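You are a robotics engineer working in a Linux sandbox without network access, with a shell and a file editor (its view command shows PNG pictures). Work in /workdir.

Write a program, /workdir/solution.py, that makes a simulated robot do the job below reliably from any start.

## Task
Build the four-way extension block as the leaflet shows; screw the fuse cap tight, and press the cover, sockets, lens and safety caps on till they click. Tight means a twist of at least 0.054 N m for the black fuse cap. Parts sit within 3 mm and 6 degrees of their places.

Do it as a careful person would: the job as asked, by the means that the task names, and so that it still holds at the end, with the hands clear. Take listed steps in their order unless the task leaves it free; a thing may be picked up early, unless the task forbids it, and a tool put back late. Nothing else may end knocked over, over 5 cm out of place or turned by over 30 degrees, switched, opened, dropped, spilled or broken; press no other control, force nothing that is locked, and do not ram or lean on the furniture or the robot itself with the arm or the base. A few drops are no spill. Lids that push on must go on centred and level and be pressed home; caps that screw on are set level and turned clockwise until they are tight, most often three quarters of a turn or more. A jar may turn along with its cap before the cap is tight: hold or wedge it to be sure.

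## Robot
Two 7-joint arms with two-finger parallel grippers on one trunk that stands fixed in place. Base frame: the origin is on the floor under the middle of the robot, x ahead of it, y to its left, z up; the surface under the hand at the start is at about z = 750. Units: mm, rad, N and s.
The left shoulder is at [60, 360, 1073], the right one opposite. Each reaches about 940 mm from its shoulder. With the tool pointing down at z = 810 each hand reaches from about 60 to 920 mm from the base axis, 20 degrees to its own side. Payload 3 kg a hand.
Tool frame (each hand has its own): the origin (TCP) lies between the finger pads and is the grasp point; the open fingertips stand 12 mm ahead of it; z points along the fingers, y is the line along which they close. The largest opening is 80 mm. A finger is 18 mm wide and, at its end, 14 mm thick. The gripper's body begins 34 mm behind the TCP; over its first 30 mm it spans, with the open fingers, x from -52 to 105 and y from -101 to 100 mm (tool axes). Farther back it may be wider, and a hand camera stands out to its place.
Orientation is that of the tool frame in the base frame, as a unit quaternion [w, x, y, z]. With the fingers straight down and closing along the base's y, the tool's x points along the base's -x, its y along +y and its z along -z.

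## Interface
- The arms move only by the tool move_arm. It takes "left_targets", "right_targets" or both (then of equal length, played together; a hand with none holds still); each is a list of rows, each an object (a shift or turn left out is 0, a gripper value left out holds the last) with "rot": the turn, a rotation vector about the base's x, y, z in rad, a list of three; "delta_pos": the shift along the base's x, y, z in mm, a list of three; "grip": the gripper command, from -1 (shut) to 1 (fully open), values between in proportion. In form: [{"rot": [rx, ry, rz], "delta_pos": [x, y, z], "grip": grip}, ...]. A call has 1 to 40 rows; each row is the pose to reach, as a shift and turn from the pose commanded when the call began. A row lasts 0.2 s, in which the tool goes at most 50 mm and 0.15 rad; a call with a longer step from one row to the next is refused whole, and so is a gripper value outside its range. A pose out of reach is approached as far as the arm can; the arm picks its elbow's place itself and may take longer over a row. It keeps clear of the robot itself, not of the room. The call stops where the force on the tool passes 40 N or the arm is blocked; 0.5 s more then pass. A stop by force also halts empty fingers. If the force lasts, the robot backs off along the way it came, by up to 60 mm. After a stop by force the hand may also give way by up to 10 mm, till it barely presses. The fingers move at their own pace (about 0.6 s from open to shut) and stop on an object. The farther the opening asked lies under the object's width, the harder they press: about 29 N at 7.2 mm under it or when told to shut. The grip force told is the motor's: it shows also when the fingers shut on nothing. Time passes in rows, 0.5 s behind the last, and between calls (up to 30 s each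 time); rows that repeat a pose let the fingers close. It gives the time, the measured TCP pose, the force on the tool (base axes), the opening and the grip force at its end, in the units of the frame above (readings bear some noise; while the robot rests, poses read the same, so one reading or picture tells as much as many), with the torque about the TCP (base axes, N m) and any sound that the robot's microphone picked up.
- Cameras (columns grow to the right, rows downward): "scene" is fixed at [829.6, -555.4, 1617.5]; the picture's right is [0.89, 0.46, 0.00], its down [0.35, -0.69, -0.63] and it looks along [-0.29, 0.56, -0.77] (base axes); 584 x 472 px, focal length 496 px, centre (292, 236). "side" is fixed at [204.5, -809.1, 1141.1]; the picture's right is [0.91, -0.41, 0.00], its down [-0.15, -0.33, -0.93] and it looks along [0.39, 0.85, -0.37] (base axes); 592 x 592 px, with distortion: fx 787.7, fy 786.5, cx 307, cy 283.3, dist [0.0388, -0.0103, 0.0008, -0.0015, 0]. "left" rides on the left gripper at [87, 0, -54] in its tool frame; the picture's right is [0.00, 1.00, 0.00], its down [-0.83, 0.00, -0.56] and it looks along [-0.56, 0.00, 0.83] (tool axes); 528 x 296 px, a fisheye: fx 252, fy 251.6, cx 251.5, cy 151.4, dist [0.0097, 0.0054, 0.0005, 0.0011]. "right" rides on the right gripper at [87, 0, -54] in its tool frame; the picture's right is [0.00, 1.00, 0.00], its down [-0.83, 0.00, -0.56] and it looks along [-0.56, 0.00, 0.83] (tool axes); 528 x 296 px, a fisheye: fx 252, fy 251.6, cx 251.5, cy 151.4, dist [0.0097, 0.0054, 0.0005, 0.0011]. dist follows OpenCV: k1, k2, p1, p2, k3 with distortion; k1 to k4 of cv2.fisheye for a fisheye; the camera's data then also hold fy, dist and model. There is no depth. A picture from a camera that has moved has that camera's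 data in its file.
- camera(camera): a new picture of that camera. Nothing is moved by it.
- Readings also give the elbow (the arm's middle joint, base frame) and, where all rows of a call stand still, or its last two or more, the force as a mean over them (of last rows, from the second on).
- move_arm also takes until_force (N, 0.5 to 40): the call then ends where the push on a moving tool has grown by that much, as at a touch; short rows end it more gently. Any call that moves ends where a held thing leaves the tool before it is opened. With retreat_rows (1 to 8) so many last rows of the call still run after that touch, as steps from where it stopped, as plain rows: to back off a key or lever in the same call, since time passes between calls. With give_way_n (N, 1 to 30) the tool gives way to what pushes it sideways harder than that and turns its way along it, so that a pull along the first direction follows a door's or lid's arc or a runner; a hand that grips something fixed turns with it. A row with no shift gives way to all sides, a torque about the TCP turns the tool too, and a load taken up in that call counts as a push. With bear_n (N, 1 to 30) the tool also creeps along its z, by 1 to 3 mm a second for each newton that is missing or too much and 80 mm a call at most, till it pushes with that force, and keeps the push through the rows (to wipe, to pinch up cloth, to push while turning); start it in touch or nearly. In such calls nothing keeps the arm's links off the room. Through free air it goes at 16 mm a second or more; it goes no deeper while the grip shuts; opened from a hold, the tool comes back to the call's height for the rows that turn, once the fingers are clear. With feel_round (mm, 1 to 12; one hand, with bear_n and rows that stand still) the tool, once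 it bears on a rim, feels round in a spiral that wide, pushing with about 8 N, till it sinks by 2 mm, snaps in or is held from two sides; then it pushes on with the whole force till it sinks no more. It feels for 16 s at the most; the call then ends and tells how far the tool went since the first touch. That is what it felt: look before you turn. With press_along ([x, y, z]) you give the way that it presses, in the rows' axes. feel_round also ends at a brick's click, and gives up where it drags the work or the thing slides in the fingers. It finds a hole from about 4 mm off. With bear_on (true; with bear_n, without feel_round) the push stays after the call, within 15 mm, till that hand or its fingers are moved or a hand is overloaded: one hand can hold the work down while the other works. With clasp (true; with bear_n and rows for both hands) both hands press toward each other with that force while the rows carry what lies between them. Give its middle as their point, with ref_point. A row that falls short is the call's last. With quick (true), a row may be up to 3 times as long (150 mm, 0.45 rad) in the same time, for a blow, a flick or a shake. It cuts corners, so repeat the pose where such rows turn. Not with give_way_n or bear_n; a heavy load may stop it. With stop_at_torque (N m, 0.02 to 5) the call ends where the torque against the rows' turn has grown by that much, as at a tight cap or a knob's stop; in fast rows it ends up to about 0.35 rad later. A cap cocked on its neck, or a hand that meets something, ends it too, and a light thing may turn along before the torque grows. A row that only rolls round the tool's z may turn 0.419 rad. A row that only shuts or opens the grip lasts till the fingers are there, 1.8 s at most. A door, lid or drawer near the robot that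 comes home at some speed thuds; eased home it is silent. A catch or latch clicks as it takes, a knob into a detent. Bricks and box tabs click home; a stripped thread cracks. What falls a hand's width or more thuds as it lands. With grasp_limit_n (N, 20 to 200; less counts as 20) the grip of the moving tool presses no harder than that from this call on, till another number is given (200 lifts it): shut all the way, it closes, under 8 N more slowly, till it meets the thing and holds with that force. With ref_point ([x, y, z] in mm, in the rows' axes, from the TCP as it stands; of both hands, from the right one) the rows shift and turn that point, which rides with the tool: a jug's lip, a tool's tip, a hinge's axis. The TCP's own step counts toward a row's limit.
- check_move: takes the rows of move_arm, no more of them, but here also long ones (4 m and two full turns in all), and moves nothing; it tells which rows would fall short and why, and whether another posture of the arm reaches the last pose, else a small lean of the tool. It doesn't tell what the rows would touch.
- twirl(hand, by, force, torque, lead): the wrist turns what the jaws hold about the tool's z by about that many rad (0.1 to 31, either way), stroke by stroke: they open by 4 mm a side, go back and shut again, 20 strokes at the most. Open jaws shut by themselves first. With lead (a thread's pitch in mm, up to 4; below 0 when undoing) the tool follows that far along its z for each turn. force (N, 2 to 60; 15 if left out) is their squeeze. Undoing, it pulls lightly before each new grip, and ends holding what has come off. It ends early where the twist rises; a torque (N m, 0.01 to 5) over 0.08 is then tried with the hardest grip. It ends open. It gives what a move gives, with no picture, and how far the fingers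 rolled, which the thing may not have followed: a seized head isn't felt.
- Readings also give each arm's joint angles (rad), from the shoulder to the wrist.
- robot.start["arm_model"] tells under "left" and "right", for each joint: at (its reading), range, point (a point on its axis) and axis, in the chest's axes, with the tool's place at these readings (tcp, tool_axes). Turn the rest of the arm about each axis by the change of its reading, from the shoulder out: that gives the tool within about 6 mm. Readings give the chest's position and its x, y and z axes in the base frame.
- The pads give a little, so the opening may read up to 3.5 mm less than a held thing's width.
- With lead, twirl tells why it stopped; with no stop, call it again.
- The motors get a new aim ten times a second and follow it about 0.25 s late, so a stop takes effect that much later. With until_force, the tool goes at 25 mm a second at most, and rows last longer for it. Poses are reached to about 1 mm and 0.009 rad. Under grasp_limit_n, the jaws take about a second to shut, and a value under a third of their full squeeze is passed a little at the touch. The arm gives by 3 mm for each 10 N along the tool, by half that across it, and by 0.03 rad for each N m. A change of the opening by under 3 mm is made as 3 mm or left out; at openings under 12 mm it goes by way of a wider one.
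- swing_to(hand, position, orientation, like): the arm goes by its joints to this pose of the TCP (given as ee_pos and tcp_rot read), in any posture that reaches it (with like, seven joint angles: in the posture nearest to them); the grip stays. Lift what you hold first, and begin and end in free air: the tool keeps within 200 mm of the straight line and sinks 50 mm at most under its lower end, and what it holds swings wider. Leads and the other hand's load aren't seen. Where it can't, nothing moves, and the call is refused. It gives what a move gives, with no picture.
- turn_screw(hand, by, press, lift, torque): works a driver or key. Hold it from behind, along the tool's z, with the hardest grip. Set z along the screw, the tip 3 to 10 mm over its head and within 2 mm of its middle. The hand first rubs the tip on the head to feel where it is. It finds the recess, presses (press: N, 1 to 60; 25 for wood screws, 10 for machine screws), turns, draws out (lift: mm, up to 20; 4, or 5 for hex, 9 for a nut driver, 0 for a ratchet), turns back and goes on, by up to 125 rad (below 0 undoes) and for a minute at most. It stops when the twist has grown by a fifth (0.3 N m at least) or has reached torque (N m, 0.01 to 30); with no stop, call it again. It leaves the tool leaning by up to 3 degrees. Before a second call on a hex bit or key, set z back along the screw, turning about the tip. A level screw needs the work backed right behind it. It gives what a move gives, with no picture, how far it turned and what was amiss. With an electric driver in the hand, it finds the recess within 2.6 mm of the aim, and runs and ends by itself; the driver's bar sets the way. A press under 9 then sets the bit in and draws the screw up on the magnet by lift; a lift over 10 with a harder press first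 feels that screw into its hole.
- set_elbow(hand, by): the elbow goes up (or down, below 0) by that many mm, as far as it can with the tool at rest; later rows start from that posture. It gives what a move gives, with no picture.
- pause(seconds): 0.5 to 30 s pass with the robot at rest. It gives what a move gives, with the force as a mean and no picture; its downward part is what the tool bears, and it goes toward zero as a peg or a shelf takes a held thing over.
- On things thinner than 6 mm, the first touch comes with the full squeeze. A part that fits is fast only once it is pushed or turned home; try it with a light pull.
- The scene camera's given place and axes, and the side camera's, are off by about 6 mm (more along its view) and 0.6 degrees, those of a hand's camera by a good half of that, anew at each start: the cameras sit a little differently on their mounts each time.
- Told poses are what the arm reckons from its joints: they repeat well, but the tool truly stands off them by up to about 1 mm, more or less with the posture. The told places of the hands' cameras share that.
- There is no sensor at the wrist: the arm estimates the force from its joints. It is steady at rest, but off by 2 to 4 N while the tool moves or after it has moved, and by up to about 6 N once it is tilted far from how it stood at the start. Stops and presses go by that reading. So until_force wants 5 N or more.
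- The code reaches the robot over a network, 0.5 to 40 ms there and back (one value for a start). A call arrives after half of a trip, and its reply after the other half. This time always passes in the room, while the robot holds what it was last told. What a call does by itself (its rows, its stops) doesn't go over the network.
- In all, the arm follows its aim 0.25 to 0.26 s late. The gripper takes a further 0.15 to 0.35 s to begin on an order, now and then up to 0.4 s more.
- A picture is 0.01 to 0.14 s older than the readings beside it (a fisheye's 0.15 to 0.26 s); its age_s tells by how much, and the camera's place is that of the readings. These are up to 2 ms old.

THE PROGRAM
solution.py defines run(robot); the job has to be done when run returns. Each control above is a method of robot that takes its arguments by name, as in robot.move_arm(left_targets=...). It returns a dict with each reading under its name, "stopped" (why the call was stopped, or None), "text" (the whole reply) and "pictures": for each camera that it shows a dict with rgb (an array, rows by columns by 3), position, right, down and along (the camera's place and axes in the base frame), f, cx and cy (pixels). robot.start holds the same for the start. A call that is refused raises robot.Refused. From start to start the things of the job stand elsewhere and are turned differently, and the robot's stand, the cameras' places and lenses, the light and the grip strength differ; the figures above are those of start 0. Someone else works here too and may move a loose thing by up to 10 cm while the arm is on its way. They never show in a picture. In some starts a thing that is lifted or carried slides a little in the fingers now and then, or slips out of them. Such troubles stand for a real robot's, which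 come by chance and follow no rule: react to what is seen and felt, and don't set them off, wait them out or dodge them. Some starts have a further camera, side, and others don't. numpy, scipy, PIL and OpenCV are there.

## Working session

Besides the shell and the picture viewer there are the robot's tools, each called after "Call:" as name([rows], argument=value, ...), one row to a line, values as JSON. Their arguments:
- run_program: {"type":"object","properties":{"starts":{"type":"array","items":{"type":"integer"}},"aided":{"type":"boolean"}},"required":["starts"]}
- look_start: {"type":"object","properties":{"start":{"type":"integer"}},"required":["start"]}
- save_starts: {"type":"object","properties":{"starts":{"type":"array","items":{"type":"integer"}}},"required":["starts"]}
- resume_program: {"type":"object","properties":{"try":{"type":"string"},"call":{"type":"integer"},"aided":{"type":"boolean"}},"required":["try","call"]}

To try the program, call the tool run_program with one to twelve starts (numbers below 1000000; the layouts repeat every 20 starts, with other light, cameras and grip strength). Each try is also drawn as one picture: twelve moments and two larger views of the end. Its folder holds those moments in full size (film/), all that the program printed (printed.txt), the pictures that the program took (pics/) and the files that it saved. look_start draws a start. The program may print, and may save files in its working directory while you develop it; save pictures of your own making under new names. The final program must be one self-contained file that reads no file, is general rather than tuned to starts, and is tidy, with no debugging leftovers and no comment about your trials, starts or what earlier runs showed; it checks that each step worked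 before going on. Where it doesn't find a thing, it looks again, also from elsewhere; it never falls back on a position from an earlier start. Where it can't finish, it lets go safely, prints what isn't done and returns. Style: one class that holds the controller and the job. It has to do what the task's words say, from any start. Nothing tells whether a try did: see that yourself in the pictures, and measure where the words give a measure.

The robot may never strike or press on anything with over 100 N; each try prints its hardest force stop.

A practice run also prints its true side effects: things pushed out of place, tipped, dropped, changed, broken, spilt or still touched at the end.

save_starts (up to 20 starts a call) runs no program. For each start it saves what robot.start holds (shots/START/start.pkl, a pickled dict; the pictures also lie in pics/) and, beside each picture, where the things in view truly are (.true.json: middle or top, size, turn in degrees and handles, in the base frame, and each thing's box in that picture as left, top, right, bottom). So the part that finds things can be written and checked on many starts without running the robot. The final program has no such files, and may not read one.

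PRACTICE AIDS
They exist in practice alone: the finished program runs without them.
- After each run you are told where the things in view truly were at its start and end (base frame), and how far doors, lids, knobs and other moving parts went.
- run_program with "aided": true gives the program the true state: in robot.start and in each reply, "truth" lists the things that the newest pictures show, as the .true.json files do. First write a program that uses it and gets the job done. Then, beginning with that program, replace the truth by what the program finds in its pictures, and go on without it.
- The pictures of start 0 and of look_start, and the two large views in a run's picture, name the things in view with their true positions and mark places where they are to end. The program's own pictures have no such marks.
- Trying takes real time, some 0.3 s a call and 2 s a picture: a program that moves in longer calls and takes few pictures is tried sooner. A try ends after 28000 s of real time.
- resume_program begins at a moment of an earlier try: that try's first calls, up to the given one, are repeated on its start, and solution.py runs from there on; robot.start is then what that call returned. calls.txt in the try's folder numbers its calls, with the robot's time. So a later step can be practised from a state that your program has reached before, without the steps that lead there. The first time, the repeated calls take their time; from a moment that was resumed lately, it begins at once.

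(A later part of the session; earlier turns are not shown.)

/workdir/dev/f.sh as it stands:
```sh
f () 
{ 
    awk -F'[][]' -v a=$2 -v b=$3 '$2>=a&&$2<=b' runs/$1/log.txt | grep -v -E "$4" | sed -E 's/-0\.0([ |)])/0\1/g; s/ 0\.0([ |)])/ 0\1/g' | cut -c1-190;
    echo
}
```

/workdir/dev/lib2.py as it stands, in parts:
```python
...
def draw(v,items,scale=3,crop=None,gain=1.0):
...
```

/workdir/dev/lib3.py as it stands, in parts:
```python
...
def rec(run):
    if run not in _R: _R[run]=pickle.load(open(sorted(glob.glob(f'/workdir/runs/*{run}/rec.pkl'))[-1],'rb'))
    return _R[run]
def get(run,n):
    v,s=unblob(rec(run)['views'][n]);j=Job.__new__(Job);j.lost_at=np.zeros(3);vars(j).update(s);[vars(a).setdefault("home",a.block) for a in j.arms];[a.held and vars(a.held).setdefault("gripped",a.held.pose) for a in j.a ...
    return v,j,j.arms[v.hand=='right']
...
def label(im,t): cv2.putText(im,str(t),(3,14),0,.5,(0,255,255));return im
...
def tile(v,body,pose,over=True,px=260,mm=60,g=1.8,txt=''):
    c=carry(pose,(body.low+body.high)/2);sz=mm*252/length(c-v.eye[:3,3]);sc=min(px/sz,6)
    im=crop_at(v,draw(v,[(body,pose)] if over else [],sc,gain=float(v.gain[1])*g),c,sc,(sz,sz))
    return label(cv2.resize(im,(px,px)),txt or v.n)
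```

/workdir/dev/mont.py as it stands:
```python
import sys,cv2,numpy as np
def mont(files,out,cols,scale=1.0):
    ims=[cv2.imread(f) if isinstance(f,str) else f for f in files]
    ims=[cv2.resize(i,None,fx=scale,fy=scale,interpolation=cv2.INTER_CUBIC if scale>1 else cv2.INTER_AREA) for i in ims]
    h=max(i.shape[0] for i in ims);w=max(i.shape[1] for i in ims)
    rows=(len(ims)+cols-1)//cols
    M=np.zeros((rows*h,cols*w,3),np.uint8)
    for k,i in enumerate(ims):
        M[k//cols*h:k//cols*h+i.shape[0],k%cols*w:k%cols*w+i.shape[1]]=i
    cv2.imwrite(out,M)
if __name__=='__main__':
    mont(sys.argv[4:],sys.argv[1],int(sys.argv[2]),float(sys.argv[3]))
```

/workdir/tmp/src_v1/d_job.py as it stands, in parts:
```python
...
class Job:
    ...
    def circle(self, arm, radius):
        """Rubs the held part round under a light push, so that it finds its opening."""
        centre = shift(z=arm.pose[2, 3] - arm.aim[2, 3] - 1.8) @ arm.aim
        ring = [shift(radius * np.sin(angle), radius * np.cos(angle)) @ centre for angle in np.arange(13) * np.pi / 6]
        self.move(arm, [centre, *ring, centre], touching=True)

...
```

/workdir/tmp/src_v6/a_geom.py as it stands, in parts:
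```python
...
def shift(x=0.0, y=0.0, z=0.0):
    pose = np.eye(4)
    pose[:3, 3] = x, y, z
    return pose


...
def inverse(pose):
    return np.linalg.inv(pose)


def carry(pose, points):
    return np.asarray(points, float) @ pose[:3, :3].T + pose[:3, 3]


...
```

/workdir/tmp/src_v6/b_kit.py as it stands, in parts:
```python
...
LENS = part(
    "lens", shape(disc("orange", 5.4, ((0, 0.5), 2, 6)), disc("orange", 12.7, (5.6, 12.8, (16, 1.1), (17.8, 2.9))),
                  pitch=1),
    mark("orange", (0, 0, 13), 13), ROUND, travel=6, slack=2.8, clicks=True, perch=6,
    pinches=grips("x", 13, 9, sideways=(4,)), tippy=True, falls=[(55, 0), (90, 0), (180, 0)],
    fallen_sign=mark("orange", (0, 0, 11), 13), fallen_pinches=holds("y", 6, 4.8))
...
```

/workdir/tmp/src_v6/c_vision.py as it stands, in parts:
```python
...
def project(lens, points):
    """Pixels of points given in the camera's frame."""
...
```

```bash
cd /workdir && source dev/f.sh; f 033_start148 380 520 "~|spot" | head -90
```

```text
[386]  confirm True 0.51 0.51 (849.7 -124.9 768.4|0.0 0 0)
[390]  settle 0.57>0.53 (849.7 -124.9 768.5|0 0 180.0)
[390]  pinch right RELAY cost 14.4 w13 s0.58 (849.7 -125.0 791.4|0.0 -14.0 180.0) -> (653.4 -10.2 785.4|-7.0 12.1 30.0) T-err(-0.3 0 0.4) yaw -0 Ttilt 0
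[393]    pinch/lower r t667 (849.6 -124.5 791.1) F (-1.7 0.4 -0.6) op 22.4 E-250  
[394]    grasp/set_opening r t668 (849.6 -124.5 791.1) F (-1.6 0.4 -0.6) op 10.9 E-250  
[396]    bring/travel r t672 (766.4 -75.4 846.7) F (-0.2 0.7 0) op 0 E-204 stopped in row 10 (right hand): the held thing left the tool; the commanded pose is now the measured one 
[422]  EXAMINE True lens tilt 90 (703.6 -211.1 768.8) T-err(-0.4 0.9 -0.2) yaw 2 Ttilt 90
[426]  confirm True 0.20 0.25 (711.7 -204.5 768.8|80.9 -46.8 -46.8)
[429]  settle 0.21>0.25 (712.1 -204.6 768.8|80.1 -48.8 -48.8)
[429]  pinch right RESCUE cost 20.9 w6 s0.17 (716.5 -202.5 775.2|0 0 26.7) -> (480.0 -66.4 975.3|90.0 0 -90.0) T-err(0.4 3.4 -0.2) yaw 1 Ttilt 90
[432]    pinch/lower r t742 (716.6 -202.6 775.1) F (-0.2 0.5 -0.5) op 15.5 E-262  
[433]    grasp/set_opening r t743 (716.6 -202.8 775.0) F (-0.3 0.9 0.2) op 0 E-262  
[434]    grasp/set_opening r t744 (716.6 -202.8 775.0) F (-0.3 1.0 0.2) op 13.9 E-262  
[435]  PINCH FAILED
[435]  TAKE FAILED 0.17
[460]  EXAMINE True lens tilt 90 (701.3 -210.9 768.8) T-err(-0.7 1.1 0.8) yaw 1 Ttilt 90
[464]  confirm True 0.24 0.27 (706.8 -201.6 768.8|86.8 -27.8 -27.8)
[467]  settle 0.19>0.26 (706.3 -201.2 768.8|87.6 -24.1 -24.1)
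[467]  pinch right RESCUE cost 21.0 w6 s0.16 (709.1 -197.3 775.2|0 0 59.5) -> (480.0 -66.4 975.3|90.0 0 -90.0) T-err(0.2 3.0 0.8) yaw 6 Ttilt 90
[470]    pinch/lower r t821 (708.9 -197.8 775.2) F (-0.1 1.5 0.2) op 14.9 E-254  
[471]    grasp/set_opening r t822 (708.9 -197.9 775.2) F (-0.7 1.8 -0.8) op 0 E-255  
[472]    grasp/set_opening r t824 (708.9 -197.9 775.2) F (-0.7 1.8 -0.8) op 13.9 E-255  
[473]  PINCH FAILED
[473]  TAKE FAILED 0.16
[497]  EXAMINE True lens tilt 90 (711.5 -225.9 768.8) T-err(-0.5 0.1 -0.2) yaw -0 Ttilt 90
[500]  confirm True 0.30 0.30 (706.1 -218.7 768.8|87.2 26.2 26.2)
[503]  settle 0.33>0.34 (706.1 -218.6 768.8|87.3 25.6 25.6)
[503]  pinch right RESCUE cost 21.0 w6 s0.37 (703.7 -214.5 775.2|0.0 0 -57.9) -> (480.0 -66.4 975.3|90.0 0 90.0) T-err(-1.1 0 -0.2) yaw 1 Ttilt 90
[506]    pinch/lower r t896 (704.0 -214.5 787.1) F (-0.6 2.1 -0.2) op 14.9 E-240 touch 
```

```bash
cd /workdir && source dev/f.sh; f 033_start148 506 800 "~|spot" | head -70; cat dev/sh.py; ls runs/033_start148/pics | wc -l; cat dev/lib3.py
```

```text
[506]    pinch/lower r t896 (704.0 -214.5 787.1) F (-0.6 2.1 -0.2) op 14.9 E-240 touch 
[557]  EXAMINE True lens tilt 90 (711.1 -225.5 768.8) T-err(-0.9 0.5 -0.2) yaw 0 Ttilt 90
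[557]  PINCH FAILED
[557]  TAKE FAILED 0.38
[560]  confirm True 0.24 0.26 (718.7 -235.1 768.8|36.4 -105.3 -105.3)
[563]  settle 0.25>0.33 (719.0 -234.5 768.8|40.1 -102.3 -102.3)
[563]  pinch right RESCUE cost 21.0 w6 s0.26 (722.0 -237.6 775.2|0.0 0 -46.8) -> (480.0 -66.4 975.3|90.0 0 -90.0) T-err(0.7 -1.7 -0.2) yaw -6 Ttilt 90
[566]    pinch/lower r t1027 (722.2 -237.5 775.7) F (-0.2 1.5 -0.6) op 15.2 E-249  
[567]    grasp/set_opening r t1028 (722.2 -237.4 775.7) F (-0.5 1.3 -0.7) op 0 E-249  
[568]    grasp/set_opening r t1029 (722.2 -237.4 775.7) F (-0.4 1.3 -0.7) op 13.9 E-249  
[569]  PINCH FAILED
[569]  TAKE FAILED 0.26
[594]  EXAMINE True lens tilt 90 (729.5 -147.0 768.8) T-err(-0.5 0 -0.2) yaw 1 Ttilt 90
[645]  EXAMINE True lens tilt 90 (729.7 -147.2 768.8) T-err(-0.3 -0.2 -0.2) yaw -0 Ttilt 90
[693]  EXAMINE True lens tilt 90 (729.4 -147.0 768.8) T-err(-0.6 0 -0.2) yaw -1 Ttilt 90
[742]  EXAMINE True lens tilt 90 (729.5 -147.2 768.8) T-err(-0.5 -0.2 -0.2) yaw 1 Ttilt 90
[793]  EXAMINE True lens tilt 90 (729.3 -147.0 768.8) T-err(-0.7 0 -0.2) yaw -2 Ttilt 90
[795] END cpu 491

from lib3 import *
a=sys.argv[1:];o={}
if a[0]=='-n': o['over']=False;a=a[1:]
if a[0]=='-f': o.update(scale=1,size=None);a=a[1:]
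ims=[]
for x in a:
    if not x.isdigit(): run=x
    else: ims.append(show(run,int(x),**o))
mont(ims,'/workdir/tmp/m.png',min(3,len(ims)))
316
import sys,pickle,glob,time,re,json
exec(''.join(open(f).read() for f in sorted(glob.glob('/workdir/src/[a-d]_*.py'))+['/workdir/dev/tail.py']))
from mont import mont
exec('def draw'+open('/workdir/dev/lib2.py').read().split('def draw')[1])
_R={}
def rec(run):
    if run not in _R: _R[run]=pickle.load(open(sorted(glob.glob(f'/workdir/runs/*{run}/rec.pkl'))[-1],'rb'))
    return _R[run]
def get(run,n):
    v,s=unblob(rec(run)['views'][n]);j=Job.__new__(Job);j.lost_at=np.zeros(3);vars(j).update(s);[vars(a).setdefault("home",a.block) for a in j.arms];[a.held and vars(a.held).setdefault("gripped",a.held.pose) for a in j.arms];TRUTH['now']=v.truth or [];CALLS[0]=n
    return v,j,j.arms[v.hand=='right']
LOG=sys.stdout
def label(im,t): cv2.putText(im,str(t),(3,14),0,.5,(0,255,255));return im
def crop_at(v,im,point,scale,size):
    c=project(v.lens,carry(inverse(v.eye),point));h,w=v.valid.shape
    return cv2.getRectSubPix(im,(int(size[0]*scale),int(size[1]*scale)),(float(round((w-1-c[0])*scale)),float(round((h-1-c[1])*scale))))
def show(run,n,scale=2.5,size=(208,150),over=True):
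    v,j,arm=get(run,n);it=j.things(arm.block);c=carry(v.tool,(0,0,45))
    if arm.held:
        j.track_held(arm,v)
    if arm.held: it=[(arm.held.body,v.tool@arm.held.pose)]+it;c=carry(v.tool,(0,0,22))
    im=draw(v,it if over else [],scale,gain=float(v.gain[1])*1.2)
    return label(crop_at(v,im,c,scale,size) if size else im,f'{n} {v.who[-25:]}')
def truths(v,k): return [t for t in (v.truth or []) if KEYS[k.name] in t['name'] and 'yaw' in t]
def tpose(t): return shift(*t['centre'][:2],t['foot_top_z'][0]+.3)@spin(z=(t['yaw']+90)*DEG)
def tile(v,body,pose,over=True,px=260,mm=60,g=1.8,txt=''):
    c=carry(pose,(body.low+body.high)/2);sz=mm*252/length(c-v.eye[:3,3]);sc=min(px/sz,6)
    im=crop_at(v,draw(v,[(body,pose)] if over else [],sc,gain=float(v.gain[1])*g),c,sc,(sz,sz))
    return label(cv2.resize(im,(px,px)),txt or v.n)
```

```bash
cd /workdir && cat src/c_vision.py
```

```text
# --------------------------------------------------------------------------------- vision

CLEAR, FAINT = 0.3, 0.15
FLAT = (4, 4, 0.01, 1e-4, 1e-4, 0.15)
FREE = (5, 5, 5, 0.15, 0.15, 0.15)
ASKEW = (5, 5, 5, 0.3, 0.3, 0.3)
WIDE = (7, 5, 4, 3, 2, 2)


def view_of(picture):
    """A picture made ready for measuring, with its camera where the picture tells."""
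    eye = shift(*picture["position"])
    eye[:3, :3] = Rotation.from_matrix(np.c_[picture["right"], picture["down"], picture["along"]]).as_matrix()
    image = cv2.GaussianBlur(picture["rgb"].astype(np.float32), (0, 0), 0.6)
    valid = np.zeros(image.shape[:2], np.float32)
    valid[4:-4, 4:-4] = 1
    if picture.get("model") == "fisheye":
        rows, columns = np.indices(valid.shape)
        valid[np.hypot(columns - picture["cx"], rows - picture["cy"]) > 1.06 * picture["f"]] = 0
    return Record(lens=picture, eye=eye, image=image, valid=valid, gain=np.ones(3), screens=[])


def white_balance(view):
    """The gains that give the green mat in a view its known colour."""
    values = view.image[view.valid > 0]
    green = values[(values[:, 1] > 1.04 * values[:, ::2].max(1)) & (values[:, 1] > 30)]
    return np.divide(MAT_RGB, np.median(green, 0)) if len(green) > 500 else np.ones(3)


def project(lens, points):
    """Pixels of points given in the camera's frame."""
    k = lens.get("dist", np.zeros(5))
    across, depth = points[..., :2], points[..., 2:]
    if lens.get("model") == "fisheye":
        radius = np.maximum(length(across), 1e-9)[..., None]
        angle = np.arctan2(radius, depth)
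        square = angle ** 2
        flat = across / radius * angle * (1 + square * (k[0] + square * (k[1] + square * (k[2] + square * k[3]))))
    else:
        x, y = np.moveaxis(np.clip(across / np.maximum(depth, 1e-3), -1.5, 1.5), -1, 0)
        square = x * x + y * y
        gain = 1 + square * (k[0] + square * (k[1] + square * k[4]))
        flat = np.stack([x * gain + 2 * k[2] * x * y + k[3] * (square + 2 * x * x),
                         y * gain + 2 * k[3] * x * y + k[2] * (square + 2 * y * y)], -1)
    return flat * (lens["f"], lens.get("fy", lens["f"])) + (lens["cx"], lens["cy"])


def pixels_at(image, pixels):
    """The image's values at pixels of any leading shape; 0 outside it."""
    flat = np.asarray(pixels, np.float32).reshape(-1, 2)
    padded = np.pad(flat, ((0, 1024 - len(flat) % 1024), (0, 0))).reshape(-1, 1024, 2)
    values = cv2.remap(image, padded, None, cv2.INTER_LINEAR).reshape(-1, *image.shape[2:])
    return values[:len(flat)].reshape(pixels.shape[:-1] + image.shape[2:])


def in_sight(view, points, screens):
    """Which points (camera frame) lie in the picture, with no screen (body, pose) before them."""
    pixels = project(view.lens, points)
    seen = (points[..., 2] > 0) & (pixels_at(view.valid, pixels) > 0.99)
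    for body, pose in screens:
        if seen.any():
            seen[seen] = ~hidden(body, pose, points[seen])
    return seen


def visible_edges(view, body, pose, screens=()):
    """The edge samples that the view shows of a body at a pose in the camera's frame."""
    points = carry(pose, body.points)
    normals = body.normals @ pose[:3, :3].T
    facing = -dot(normals, unit(points)[:, None])
    outline = (facing[:, 0] > 0) != (facing[:, 1] > 0)
    crease = (facing > 0.12).all(1) & (dot(normals[:, 0], normals[:, 1]) < 0.6)
    index = np.flatnonzero(outline | crease)
    index = index[in_sight(view, points[index], [(body, pose), *screens])]
    points, outline = points[index], outline[index]
    face = np.where(outline, facing[index].argmax(1), (normals[index] @ view.eye[2, :3]).argmax(1))
    pixels = project(view.lens, points)
    along = project(view.lens, points + 0.1 * body.tangents[index] @ pose[:3, :3].T) - pixels
    inward = np.where(outline[:, None], -unit(body.normals[index].sum(1)), 0) * 0.2 + body.inward[index, face]
    inward = project(view.lens, points + 0.1 * inward @ pose[:3, :3].T) - pixels
    across = unit(along[:, ::-1] * (1, -1))
    across *= np.where(dot(across, inward) > 0, -1, 1)[:, None]
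    weights = body.weights[index] * np.minimum(length(along) / 0.15, 1) * np.where(outline, 1, 0.5)
    return Record(index=index, points=body.points[index], pixels=pixels, across=across, weights=weights,
                  outline=outline, colours=body.colours[index])


def edge_strength(edges, outward, level):
    """How well colour steps (outward, on a mean level) suit their edges: white is the brighter
    side of its edges, a hole the darker one, and black the darker side of its outline."""
    names = np.array(COLOUR_NAMES)[edges.colours]
    sign = 1.0 * ((names == "hole") | (names == "window") | (names == "black") & edges.outline) - (names == "white")
    size = length(outward) / (level + 25)
    return np.where(sign[:, None] * outward.sum(-1) >= 0, size, 0)


def match_edges(view, edges, reach):
    """For each edge sample, the offset across it of the best step in the picture, and its strength."""
    offsets = np.arange(-reach - 1.5, reach + 1.6, 0.5)
    sideways = edges.across[:, ::-1] * (1, -1)
    spots = edges.pixels[:, None] + offsets[:, None] * edges.across[:, None]
    profile = np.mean([pixels_at(view.image, spots + s * sideways[:, None]) for s in (-1.2, 0, 1.2)], 0)
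    outward = profile[:, 4:] - profile[:, :-4] + profile[:, 3:-1] - profile[:, 1:-3]
    strength = edge_strength(edges, outward, profile.mean((1, 2))[:, None])
    before, middle, after = strength[:, :-2], strength[:, 1:-1], strength[:, 2:]
    peaks = np.where((middle >= before) & (middle > after), middle, 0)
    best = (np.sqrt(peaks) * np.exp(-0.7 * (offsets[3:-3] / reach) ** 2)).argmax(1)
    pick = np.arange(len(best)), best
    bend = np.minimum(before[pick] - 2 * middle[pick] + after[pick], -1e-6)
    fine = np.clip(0.25 * (before[pick] - after[pick]) / bend, -0.25, 0.25)
    return offsets[3:-3][best] + fine, peaks[pick]


def fit_edges(sights, place, spread, reaches=(4, 3, 2, 2)):
    """Finds the unknowns, expected within spread of 0, that lay bodies' edges on the pictures.

    sights lists (view, body, screens); place(unknowns) gives each body's pose in its camera."""
    spread = np.asarray(spread, float)
    scaled = np.zeros(len(spread))
    for reach in reaches:
        poses = place(scaled * spread)
        trials = [place((scaled + 1e-3 * axis) * spread) for axis in np.eye(len(spread))]
        slopes, misses, weights, trusts = [], [], [], []
        for n, (view, body, screens) in enumerate(sights):
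            edges = visible_edges(view, body, poses[n], screens)
            offsets, strength = match_edges(view, edges, reach)
            moved = project(view.lens, np.array([carry(trial[n], edges.points) for trial in trials]))
            slopes.append(dot(moved - edges.pixels, edges.across).T / 1e-3)
            misses.append(offsets)
            weights.append(edges.weights)
            trusts.append(np.clip((strength - 0.08) / 0.25, 0, 1))
        slopes, misses, weights, trusts = map(np.concatenate, (slopes, misses, weights, trusts))
        change = np.zeros(len(spread))
        for width in np.geomspace(reach / 2, 0.5, 5):
            rest = misses - slopes @ change
            weighted = slopes.T * (weights * trusts / (1 + (rest / width) ** 2) ** 2 / 0.6 ** 2)
            normal = weighted @ slopes + np.eye(len(spread))
            change = np.linalg.solve(normal, weighted @ misses - scaled)
        scaled += change
    close = np.exp(-0.5 * ((misses - slopes @ change) / 0.8) ** 2)
    return Record(unknowns=scaled * spread, doubt=np.sqrt(np.diag(np.linalg.inv(normal))) * spread,
                  support=weights.sum(), quality=(weights * trusts * close).sum() / max(weights.sum(), 1.0))


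def sight(view, body, others=()):
    """What fit_edges needs of a body in a view; the fingers and others (body, pose) may hide it."""
    back = inverse(view.eye)
    return view, body, [(screen, back @ pose) for screen, pose in [*view.screens, *others]]


def likeness(values, colour):
    """How likely, from 0 to 1, balanced pixels show a colour in some light or shade."""
    first, last, slack, brightness = COLOURS[colour]
    logs, level, streak = np.log(values + 10), values.mean(-1), np.subtract(last, first)
    hue = logs[..., ::2] - logs[..., 1:2] - first
    off_hue = length(hue - np.clip(hue @ streak / (streak @ streak), 0, 1)[..., None] * streak) / slack
    off_level = np.log((level + 10) / (np.clip(level, *brightness) + 10)) / 0.18
    match = 1 / (1 + off_hue ** 4 + off_level ** 4)
    if colour in GLARES:
        match = np.maximum(match, 0.5 * likeness(values, GLARES[colour]))
    return match * (1 - 0.8 * likeness(values, "mat")) if colour == "black" else match


def colour_score(view, points, colours, seen):
    """How well the picture bears out the colours of the seen face points (last axis but one)."""
    values = pixels_at(view.image, project(view.lens, points)) * view.gain
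    total = weight = 0.0
    for colour in set(colours.astype(int)) - {COLOUR_NAMES.index("window")}:
        mine = colours == colour
        count = seen[..., mine].sum(-1)
        hits = (likeness(values[..., mine, :], COLOUR_NAMES[colour]) * seen[..., mine]).sum(-1)
        total, weight = total + hits / np.maximum(count, 1) ** 0.6, weight + count ** 0.4
    return total / np.maximum(weight, 1)


def colour_match(view, body, screens, pose):
    """The colour score of a body at a pose in the camera's frame."""
    points = carry(pose, body.faces[:, :3])
    return colour_score(view, points, body.faces[:, 6], in_sight(view, points, [(body, pose), *screens]))


def measure(views, body, pose, spread, others=(), frame=None, reaches=(4, 3, 2, 2)):
    """The body's pose near the given one, with a score from 0 to 1 for how well the views show it.

    spread is the expected error along and about the axes of frame (else of the body's middle)."""
    frame = shift(*carry(pose, (body.low + body.high) / 2)) if frame is None else frame
    if body.round and abs(pose[:3, 2] @ frame[:3, 2]) > 0.9:
        spread = (*spread[:5], 1e-4)
    sights = [sight(view, body, others) for view in views]
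    backs = [inverse(view.eye) for view in views]
    within = inverse(frame) @ pose

    def place(step):
        return frame @ nudge(np.eye(4), step) @ within

    fit = fit_edges(sights, lambda step: [back @ place(step) for back in backs], spread, reaches)
    pose = place(fit.unknowns)
    colour = np.mean([colour_match(*seen, back @ pose) for seen, back in zip(sights, backs)])
    return Record(body=body, pose=pose, support=fit.support, score=fit.quality * colour * min(1, fit.support / 8))


def clearest(found):
    return max(found, key=lambda item: item.score)


def unless_beaten(expected, rivals, margin=1.25):
    """The expected finding, or the clearest rival if that is clearer by the margin."""
    rival = clearest([expected, *rivals])
    return rival if rival.score > margin * expected.score + 0.03 else expected


def polished(views, seen, others):
    """A finding that may lean, fitted anew from poses round it as long as it grows clearer."""
    for _ in range(4):
        frame = shift(*middle(seen))
        starts = [nudge(frame, sign * step) @ inverse(frame) @ seen.pose
                  for step in np.diag([0, 0, 5, 0.1, 0.1, 0])[2:5] for sign in (1, -1)]
        last, seen = seen, unless_beaten(seen, [measure(views, seen.body, pose, FREE, others, reaches=WIDE)
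                                                for pose in starts], 1.05)
        if seen is last:
            break
    return seen


def levels_near(ground, *places):
    return {ground(place[:2] + aside) for place in places for aside in itertools.product((-18, 18), repeat=2)}


def footing(ground, item):
    """The heights on which a finding may rest: a small part on that under its middle, a long one on any near it."""
    return levels_near(ground, middle(item)) if item.body.span.max() > 2 * BROAD else {ground(middle(item)[:2])}


def spots_of(view, sign, centre, radius):
    """Places like a mark in the level plane round centre, the likeliest first."""
    ticks = np.arange(-radius - sign.size, radius + sign.size, sign.size / 4)
    grid = np.stack([*np.meshgrid(ticks, ticks), np.zeros((len(ticks),) * 2)], -1) + centre
    points = carry(inverse(view.eye), grid)
    inner = cv2.GaussianBlur(pixels_at(view.image, project(view.lens, points)), (0, 0), 0.7) * view.gain
    ring = np.array([np.roll(inner, offset, (0, 1))
                     for offset in ((4, 0), (3, 3), (0, 4), (-3, 3), (-4, 0), (-3, -3), (0, -4), (3, -3))])
    blob = np.minimum(length(ring - inner), length((ring + np.roll(ring, 4, 0)) / 2 - inner))
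    steps = length(ring) - length(inner) if sign.hole else blob
    contrast = np.sort(steps / (length(ring) + length(inner) + 30), axis=0)[:4].mean(0)
    rating = cv2.GaussianBlur(contrast * likeness(np.median(ring, 0) if sign.hole else inner, sign.colour), (0, 0), 1.2)
    peaks = (rating == cv2.dilate(rating, np.ones((7, 7)))) & (rating > 0.02) & (length(grid - centre) < radius)
    peaks[peaks] = in_sight(view, points[peaks], sight(view, None)[2])
    return grid[peaks][np.argsort(-rating[peaks])]


def likely_poses(view, way, spot):
    """Turns a part in a stance about its mark, held near spot; gives the poses, the likeliest first."""
    body, offset = way.body, carry(way.rest, way.mark.point)
    count = int(np.clip(2 * length((carry(way.rest, body.corners) - offset)[:, :2]).max(), 36, 240))
    yaws = np.arange(count) * 2 * np.pi / count if not body.round or abs(way.rest[2, 2]) < 0.99 else [0]
    poses = np.array([shift(*spot) @ spin(z=yaw) @ shift(*-offset) @ way.rest for yaw in yaws])
    back, faces = inverse(view.eye), body.faces[::1 + len(body.faces) // 1000]
    points = np.array([carry(back @ pose, faces[:, :3]) for pose in poses])
    seen = dot(faces[:, 3:6] @ (back @ poses)[:, :3, :3].transpose(0, 2, 1), unit(points)) < -0.3
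    seen &= in_sight(view, points, [])
    colours = colour_score(view, points, faces[:, 6], seen)
    ticks = np.linspace(-3, 3, 7) if body.span.max() > BROAD else np.linspace(-0.45, 0.45, 17) * way.mark.size
    slips = np.array([(x, y, 0) for x in ticks for y in ticks])
    rated = []
    for n in np.argsort(-colours)[:max(36, count // 4) if colours.max() > 0.25 else 0]:
        edges = visible_edges(view, body, back @ poses[n])
        pixels = project(view.lens, carry(back, carry(poses[n], edges.points)[:, None] + slips))
        outside, inside = (pixels_at(view.image, pixels + side * edges.across[:, None]) for side in (1.5, -1.5))
        strength = np.minimum(edge_strength(edges, outside - inside, (outside + inside).mean(-1) / 2), 0.35)
        fits = edges.weights @ strength / max(edges.weights.sum(), 4)
        best = np.argsort(-fits)[:5]
        fits = fits[best] * colour_score(view, points[n] + slips[best, None] @ view.eye[:3, :3], faces[:, 6], seen[n])
        rated.append((fits.max(), shift(*slips[best[fits.argmax()]]) @ poses[n]))
    return [pose for _, pose in sorted(rated, key=lambda pair: -pair[0])]


def search(view, stances, ground, centre, radius, others=(), tries=4):
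    """Parts that the view shows in one of the stances within radius of centre (x, y), the clearest first.

    ground(place) gives the height of the surface; marks on others (body, pose) are passed over."""
    eye, back, screens, found = view.eye[:3, 3], inverse(view.eye), sight(view, None, others)[2], []
    for way in stances:
        height, tried = carry(way.rest, way.mark.point)[2], set()
        for n, spot in enumerate(spots_of(view, way.mark, np.r_[centre, ground(centre) + height], radius)[:50]):
            ray = (eye - spot) / (eye[2] - spot[2])
            for level in levels_near(ground, *[spot + rise * ray for rise in (-30, 0, 30)]):
                place = spot + (level + height - spot[2]) * ray
                beyond = carry(back, [place - min(height - 1, 16) * ray])
                if level in levels_near(ground, place) and in_sight(view, beyond, screens)[0]:
                    tried.add(n)
                    poses = likely_poses(view, way, place)[:4]
                    fits = [measure([view], way.body, pose, FLAT, others) for pose in poses]
                    found += [item for item in fits if level in footing(ground, item)]
            if len(tried) == tries:
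                break
    return apart(item for item in found if item.score > FAINT and stands_free(item, others))


def stances_near(item):
    """The stances that come nearest to how a loose part is tilted."""
    ways = item.kind.stances + item.kind.falls
    upness = [(item.pose @ inverse(way.rest))[2, 2] for way in ways]
    return [way for way, up in zip(ways, upness) if up > max(upness) - 1e-3]


def middle(item):
    return carry(item.pose, (item.body.low + item.body.high) / 2)


def share_in(item, body, pose):
    """The share of a finding's top that lies in a body, or nearly so."""
    points = carry(item.pose, item.body.faces[::2, :3])
    top = points[points[:, 2] >= np.quantile(points[:, 2], 0.6)]
    return np.mean(gap_to(body, carry(inverse(pose), top)) < 2)


def stands_free(item, others):
    return all(share_in(item, *other) < 0.25 for other in others)


def overlap(first, second):
    """Whether two findings take up much of the same room."""
    return max(share_in(first, second.body, second.pose), share_in(second, first.body, first.pose)) > 0.3


def apart(found):
    """The findings, the clearest first, without those that overlap a clearer one."""
    kept = []
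    for item in sorted(found, key=lambda item: -item.score):
        if item.score > FAINT and not any(overlap(item, other) for other in kept):
            kept.append(item)
    return kept
```

```bash
cd /workdir/dev && export OMP_NUM_THREADS=1 && python3 - <<'E'
from lib3 import *
r=rec('033_start148')
ns=[n for n in sorted(r['views']) if 405<=n<=505]
print(ns)
ims=[]
for n in ns:
    v,j,arm=get('033_start148',n)
    t=[t for t in v.truth if 'lens' in t['name']]
    if not t: continue
    t=t[0]
    if n in (414,418,422,426,429,464,467,500,503): print(n,v.who[-30:],t)
    c=np.array(t['centre'])
    pose=shift(*c)@shift(z=-9)
    ims.append(tile(v,LENS.body,pose,over=False,px=220,mm=45,g=1.3))
mont(ims,'/workdir/tmp/m.png',6)
E
```

```text
[406, 412, 416, 422, 426, 429, 439, 443, 450, 454, 460, 464, 467, 476, 480, 487, 491, 497, 500, 503]
422 fit/look_for/spot/examine {'name': 'orange pilot lens', 'centre': [704.0, -212.0, 769.0], 'size': [13.0, 13.0, 18.0], 'yaw': 165.0, 'tilt': 90, 'foot_top_z': [760.0, 777.0]}
426 fit/take {'name': 'orange pilot lens', 'centre': [704.0, -212.0, 769.0], 'size': [13.0, 13.0, 18.0], 'yaw': 165.0, 'tilt': 90, 'foot_top_z': [760.0, 777.0]}
429 fit/take {'name': 'orange pilot lens', 'centre': [704.0, -212.0, 769.0], 'size': [13.0, 13.0, 18.0], 'yaw': 165.0, 'tilt': 90, 'foot_top_z': [760.0, 777.0]}
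464 fit/take {'name': 'orange pilot lens', 'centre': [702.0, -212.0, 768.0], 'size': [13.0, 13.0, 18.0], 'yaw': 173.0, 'tilt': 90, 'foot_top_z': [760.0, 777.0]}
467 fit/take {'name': 'orange pilot lens', 'centre': [702.0, -212.0, 768.0], 'size': [13.0, 13.0, 18.0], 'yaw': 173.0, 'tilt': 90, 'foot_top_z': [760.0, 777.0]}
500 fit/take {'name': 'orange pilot lens', 'centre': [712.0, -226.0, 769.0], 'size': [13.0, 13.0, 18.0], 'yaw': 32.0, 'tilt': 90, 'foot_top_z': [760.0, 777.0]}
503 fit/take {'name': 'orange pilot lens', 'centre': [712.0, -226.0, 769.0], 'size': [13.0, 13.0, 18.0], 'yaw': 32.0, 'tilt': 90, 'foot_top_z': [760.0, 777.0]}
```

View /workdir/tmp/m.png

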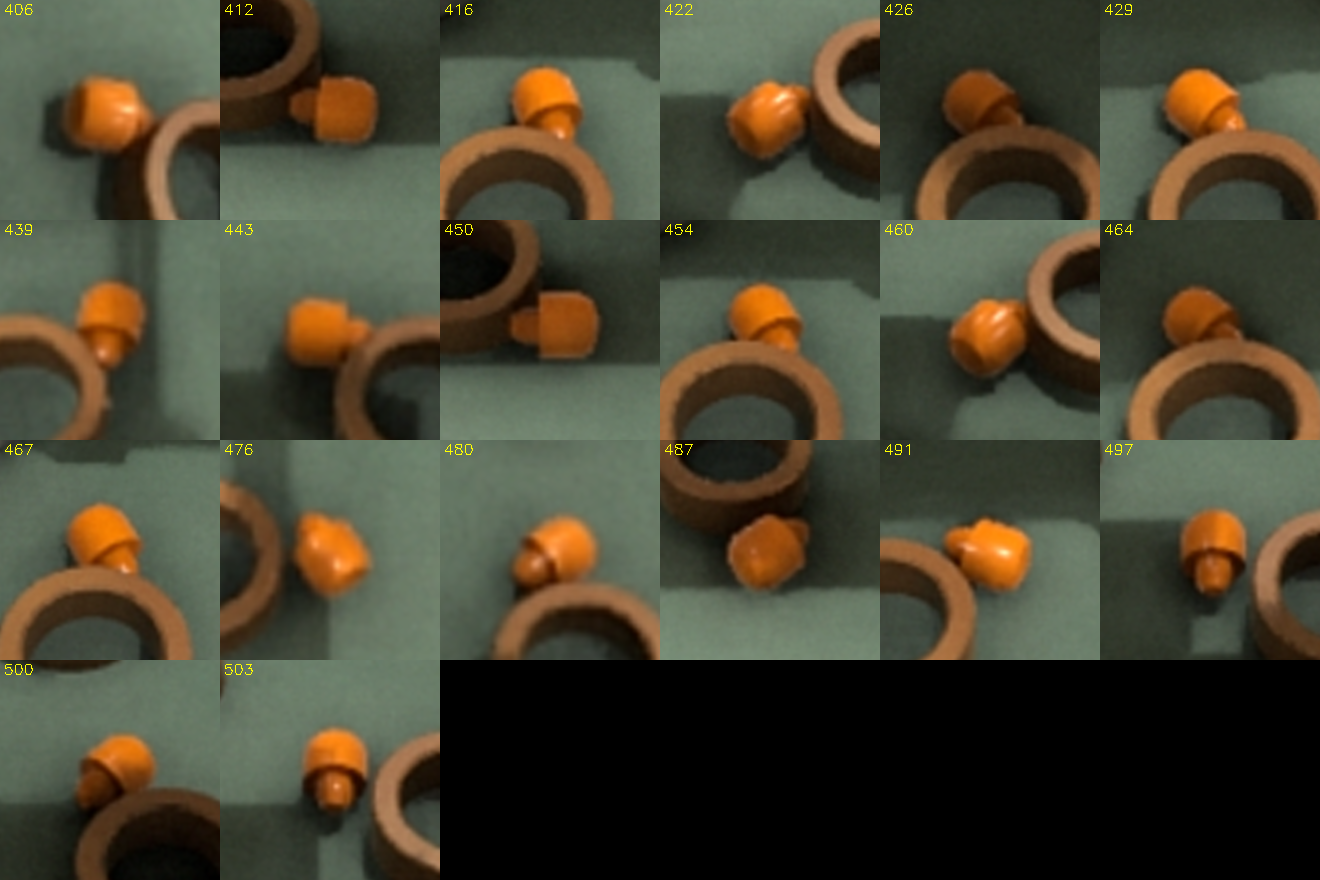

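```bash
cd /workdir && source dev/f.sh; f 033_start143 145 620 "~|spot|confirm" | head -70
```

```text
[148]  settle 0.47>0.48 (674.8 305.3 768.5|0.0 0 -0.1)
[148]  pinch left final cost 0.6 w16 s0.48 (675.0 355.3 793.0|0.0 0 -0.1) -> (715.0 -3.0 789.9|0.0 0 0) T-err(-0.1 0.3 0.1) yaw -0 Ttilt 0
[151]    pinch/lower l t236 (675.0 355.2 792.8) F (-1.0 0.3 -0.6) op 25.1 E261  
[152]    grasp/set_opening l t237 (675.1 355.3 792.9) F (-1.4 -0.1 0.1) op 15.2 E261  
[154]    bring/travel l t240 (691.3 208.8 835.9) F (-1.6 1.7 -0.5) op 0 E217 stopped in row 6 (left hand): the held thing left the tool; the commanded pose is now the measured one 
[156]  MOUNT FAILED
[182]  EXAMINE True brown rail tilt 82 (699.0 219.7 771.1) T-err(0.0 -0.3 2.1) yaw -15 Ttilt 90
[188]  settle 0.37<<0.60 (688.7 219.2 769.8|-4.8 86.4 0.7)
[188]  pinch left RESCUE cost 20.9 w3 s0.73 (689.5 219.8 781.4|-17.5 -4.5 93.1) -> (477.0 -48.8 981.5|-90.0 0 0) T-err(-0.7 -0.2 1.3) yaw -37 Ttilt 90
[191]    pinch/lower l t325 (690.0 219.6 790.7) F (-0.7 0 0.0) op 11.9 E267 touch 
[242]  EXAMINE True brown rail tilt 81 (699.6 220.2 769.6) T-err(0.6 0.2 0.6) yaw -6 Ttilt 90
[242]  PINCH FAILED
[242]  TAKE FAILED 0.48
[248]  settle 0.36<<0.58 (689.0 219.3 769.5|-4.7 86.6 0.8)
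[248]  pinch left RESCUE cost 20.9 w3 s0.72 (689.8 219.9 781.1|-17.4 -4.3 93.1) -> (477.0 -48.8 981.5|-90.0 0 0) T-err(-0.4 0 1.0) yaw -38 Ttilt 90
[251]    pinch/lower l t458 (690.3 219.5 790.4) F (0.7 -0.7 -0.8) op 12.1 E267 touch 
[302]  EXAMINE True brown rail tilt 80 (699.0 220.1 771.0) T-err(0 0.1 2.0) yaw -13 Ttilt 90
[302]  PINCH FAILED
[302]  TAKE FAILED 0.53
[308]  settle 0.35<<0.58 (688.8 219.2 769.7|-4.8 86.7 0.6)
[308]  pinch left RESCUE cost 20.6 w3 s0.70 (689.7 219.6 779.3|-2.6 -3.3 93.5) -> (480.0 -50.5 981.5|-90.0 0 0.0) T-err(-0.6 -0.3 1.3) yaw -41 Ttilt 90
[311]    pinch/lower l t589 (690.4 219.7 790.0) F (-0.2 0.1 0.3) op 11.4 E231 touch 
[362]  EXAMINE True brown rail tilt 76 (700.2 220.2 769.4) T-err(1.2 0.2 0.4) yaw -8 Ttilt 90
[362]  PINCH FAILED
[362]  TAKE FAILED 0.46
[412]  EXAMINE True brown rail tilt 80 (699.8 219.9 769.4) T-err(0.8 -0.1 0.4) yaw -5 Ttilt 90
[462]  EXAMINE True brown rail tilt 80 (699.3 220.0 770.9) T-err(0.3 0 1.9) yaw -13 Ttilt 90
[468]  settle 0.36<<0.58 (689.0 219.4 769.5|-4.8 85.9 0.6)
[468]  pinch left RESCUE cost 20.9 w3 s0.70 (689.6 219.9 781.2|-17.6 -5.0 93.0) -> (477.0 -48.8 981.5|-90.0 0 0) T-err(-0.4 -0.1 1.2) yaw -35 Ttilt 90
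[471]    pinch/lower l t974 (690.2 219.3 790.6) F (-0.4 -0.3 0.8) op 12.3 E269 touch 
[522]  EXAMINE True brown rail tilt 79 (699.7 220.1 769.6) T-err(0.7 0.1 0.6) yaw -5 Ttilt 90
[522]  PINCH FAILED
[522]  TAKE FAILED 0.47
[572]  EXAMINE True brown rail tilt 81 (700.0 220.3 769.2) T-err(1.0 0.3 0.2) yaw -9 Ttilt 90
[579]  settle 0.38<<0.62 (689.3 219.4 769.7|-4.4 72.1 1.4)
[579]  pinch left RESCUE cost 22.4 w3 s0.56 (690.0 173.4 783.2|-16.6 -18.5 91.5) -> (431.8 -61.0 981.5|-90.0 0 0) T-err(-0.5 0.4 3.6) yaw -7 Ttilt 90
[582]    pinch/lower l t1240 (690.3 173.1 784.3) F (1.8 -0.9 3.1) op 12.3 E232  
[583]    grasp/set_opening l t1242 (690.3 173.3 784.5) F (1.4 -0.5 2.9) op 2.6 E232  
[584]  handover w16 cost 1.2 (528.3 -47.1 1006.4|13.5 3.6 -75.0)
[592]    hand_over r t1257 (530.0 -55.1 1033.9) F (2.2 -0.3 -0.5) op 29.7 E-317  
[595]    hand_over/lower r t1260 (528.4 -49.3 1006.4) F (0.3 -0.7 -1.1) op 29.7 E-314  
[596]    grasp/set_opening r t1262 (528.3 -49.3 1006.5) F (-0.4 -0.9 -0.7) op 15.2 E-314  
[597]    hand_over/set_opening l t1263 (431.9 -61.2 981.7) F (6.8 -1.1 0.1) op 12.8 E272  
[598]    hand_over l t1264 (431.7 18.5 981.7) F (6.7 -1.1 -0.3) op 12.8 E304  
[607]  held 0.66>0.66 0.66>0.66 (-0.1 0 0|0.0 0 0) T-err(-0.1 0.1 0.5) yaw 0 Ttilt 1
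[607]  block 0.50>0.52 (730.5 -0.5 762.4|0.0 0 -0.1) T-err(0.5 0.5 0.7) yaw -0 Ttilt 0
[608]    set_down/lower r t1281 (656.2 50.4 788.8) F (0.9 0.5 0) op 15.2 E-180 touch 
[609]    set_down/release r t1282 (654.7 49.6 788.8) F (1.1 -0.1 -0.3) T [-0.15, 0.47, -0.17] op 15.2 E-180  
[610]    release/set_opening r t1283 (654.7 49.6 788.8) F (1.3 0.2 -0.7) T [-0.14, 0.47, -0.17] op 23.1 E-180  
```

```bash
cd /workdir && cat src/a_geom.py
```

```text
"""Builds the four-way extension block in the order of its leaflet.

Every part is a small set of convex solids.  The hand cameras find a part by its colour and
measure its pose by fitting the solids' edges to the picture: on the table, in the fingers and
once more in its place.  Poses are 4 x 4 matrices; units are mm, rad, N and s.
"""
import contextlib
import itertools
from types import SimpleNamespace as Record

import cv2
import numpy as np
from scipy.spatial import ConvexHull
from scipy.spatial.transform import Rotation

DEG = np.pi / 180


# ---------------------------------------------------------------------------------- poses

def shift(x=0.0, y=0.0, z=0.0):
    pose = np.eye(4)
    pose[:3, 3] = x, y, z
    return pose


def spin(x=0.0, y=0.0, z=0.0):
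    pose = np.eye(4)
    pose[:3, :3] = cv2.Rodrigues(np.array([x, y, z], float))[0]
    return pose


def inverse(pose):
    return np.linalg.inv(pose)


def carry(pose, points):
    return np.asarray(points, float) @ pose[:3, :3].T + pose[:3, 3]


def nudge(pose, step):
    """The pose shifted by step[:3] and turned by step[3:] about its origin, in the outer axes."""
    moved = spin(*step[3:]) @ pose
    moved[:3, 3] = pose[:3, 3] + step[:3]
    return moved


def step_between(start, end):
    """The step for which nudge(start, step) is end."""
    turn = Rotation.from_matrix(end[:3, :3] @ start[:3, :3].T).as_rotvec()
    return np.r_[end[:3, 3] - start[:3, 3], turn]


def raised(pose, by):
    return shift(z=by) @ pose


def levelled(pose, z):
    return shift(*pose[:2, 3], z) @ spin(z=np.arctan2(pose[1, 0], pose[0, 0]))


def straight(start, end, stride=40.0):
    """Poses from start (left out) to end, in steps that a row can make."""
    step = step_between(start, end)
    count = int(max(length(step[:3]) / stride, length(step[3:]) / 0.14)) + 1
    return [nudge(start, step * (n + 1) / count) for n in range(count)]


def wrapped(angle, around=0.0):
    return (angle - around + np.pi) % (2 * np.pi) - np.pi + around


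def length(vectors):
    return np.linalg.norm(vectors, axis=-1)


def unit(vectors):
    return vectors / np.maximum(length(vectors), 1e-9)[..., None]


def dot(first, second):
    return (first * second).sum(-1)


# --------------------------------------------------------------------------------- shapes

def solid(colour, size, levels, at=(0, 0), radius=0.0):
    """A convex solid over a rounded rectangle; a level is a height or a (height, inset) pair."""
    count = 1 if radius == 0 else 7 if radius > 4.5 else 4
    corners = []
    for level in levels:
        z, inset = level if isinstance(level, tuple) else (level, 0.0)
        bend = max(radius - inset, 0.0)
        for quarter, signs in enumerate(((1, 1), (-1, 1), (-1, -1), (1, -1))):
            middle = np.add(at, np.multiply(signs, np.divide(size, 2) - inset - bend))
            for angle in (quarter + np.linspace(0, 1, count)) * np.pi / 2:
                corners.append([*(middle + bend * np.array([np.cos(angle), np.sin(angle)])), z])
    return Record(colour=colour, hull=ConvexHull(np.array(corners)), round=2 * radius == max(size) and not any(at))


def disc(colour, diameter, levels, at=(0, 0)):
    return solid(colour, (diameter, diameter), levels, at, diameter / 2)


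def inlay(z):
    """The levels of a marking or hole in a face at height z."""
    return z - 1.0, z + 0.02


def shape(*solids, pitch=2.0):
    """Solids with sample points on their edges and faces."""
    edges, faces, planes = [], [], []
    for item in solids:
        hull, colour = item.hull, COLOUR_NAMES.index(item.colour)
        triangles, normals = hull.points[hull.simplices], hull.equations[:, :3]
        planes.append(np.unique(hull.equations.round(5) + 0.0, axis=0))
        for a, k in itertools.product(range(len(triangles)), range(3)):
            b = hull.neighbors[a, k]
            if b < a or normals[a] @ normals[b] > 0.9999:
                continue
            start, end = np.delete(triangles[a], k, axis=0)
            along, span = unit(end - start), length(end - start)
            inward = [np.cross(along, np.cross(triangles[f].mean(0) - start, along)) for f in (a, b)]
            count = max(1, round(span / pitch))
            edges += [np.r_[start + (end - start) * (i + 0.5) / count, along, normals[a], normals[b],
                            unit(inward[0]), unit(inward[1]), span / count / pitch, colour]
                      for i in range(count)]
        sides = triangles[:, 1:] - triangles[:, :1]
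        area = np.cumsum(length(np.cross(sides[:, 0], sides[:, 1])) / 2)
        index = np.arange(max(4, int(area[-1] / (2 * pitch) ** 2))) + 0.5
        which = np.searchsorted(area, index / len(index) * area[-1])
        mix = index[:, None] * [0.7549, 0.5698] % 1
        mix = np.where(mix.sum(1, keepdims=True) > 1, 1 - mix, mix)
        points = triangles[which, 0] + (mix[:, :, None] * sides[which]).sum(1)
        faces.append(np.c_[points, normals[which], np.full(len(index), colour)])
    edges, faces = np.array(edges), np.vstack(faces)
    body = Record(points=edges[:, :3], tangents=edges[:, 3:6], normals=edges[:, 6:12].reshape(-1, 2, 3),
                  inward=edges[:, 12:18].reshape(-1, 2, 3), weights=edges[:, 18],
                  colours=edges[:, 19].astype(int), planes=np.vstack(planes),
                  starts=np.cumsum([0] + [len(p) for p in planes[:-1]]),
                  corners=np.vstack([s.hull.points[s.hull.vertices] for s in solids]))
    body.low, body.high = body.corners.min(0), body.corners.max(0)
    body.span = body.high - body.low
    body.round = all(item.round for item in solids)
    body.faces = faces[gap_to(body, faces[:, :3] + 0.01 * faces[:, 3:6]) > 0]
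    return body


def gap_to(body, points):
    """How far points (in the body's frame) lie outside the body, at least; below 0 inside it."""
    heights = points @ body.planes[:, :3].T + body.planes[:, 3]
    return np.maximum.reduceat(heights, body.starts, axis=1).min(1)


def collide(first, second):
    """Whether two bodies, each given as (body, pose), cut into each other."""
    for (body, pose), (other, other_pose) in ((first, second), (second, first)):
        points = carry(inverse(pose) @ other_pose, other.points)
        points = points[((points > body.low) & (points < body.high)).all(1)]
        if len(points) and gap_to(body, points).min() < 0:
            return True
    return False


def misfit(body, pose, other_pose):
    """How far the body's corners lie apart at two poses, at most."""
    return length(carry(pose, body.corners) - carry(other_pose, body.corners)).max()


def hidden(body, pose, points):
    """Which points the body hides from an eye at the origin."""
    back = inverse(pose)
    near = carry(back, points - 0.35 * unit(points))
    height = near @ body.planes[:, :3].T + body.planes[:, 3] + 0.03
    rate = (back[:3, 3] - near) @ body.planes[:, :3].T
    rate[np.abs(rate) < 1e-9] = 1e-9
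    crossing = -height / rate
    enter = np.maximum.reduceat(np.where(rate < 0, crossing, 0), body.starts, axis=1)
    leave = np.minimum.reduceat(np.where(rate > 0, crossing, 1), body.starts, axis=1)
    return (np.maximum(enter, 0) < np.minimum(leave, 1)).any(1)
```

```bash
cd /workdir/dev && export OMP_NUM_THREADS=1 && python3 - <<'E'
from lib3 import *
ims=[]
for run,ns in (('033_start143',(164,185,188)),('033_start148',(406,422,429))):
    r=rec(run)
    for n in ns:
        n=min(r['views'],key=lambda m:abs(m-n))
        v,j,arm=get(run,n)
        im=draw(v,[],1.3,gain=float(v.gain[1])*1.3)
        p=project(v.lens,carry(inverse(v.eye)@j.block,j.covered));h,w=v.valid.shape
        for x,y in p: cv2.circle(im,(int((w-1-x)*1.3),int((h-1-y)*1.3)),1,(0,0,255),-1)
        ims.append(label(im,n))
mont(ims,'/workdir/tmp/m.png',2)
E
```

```text
(no output)
```

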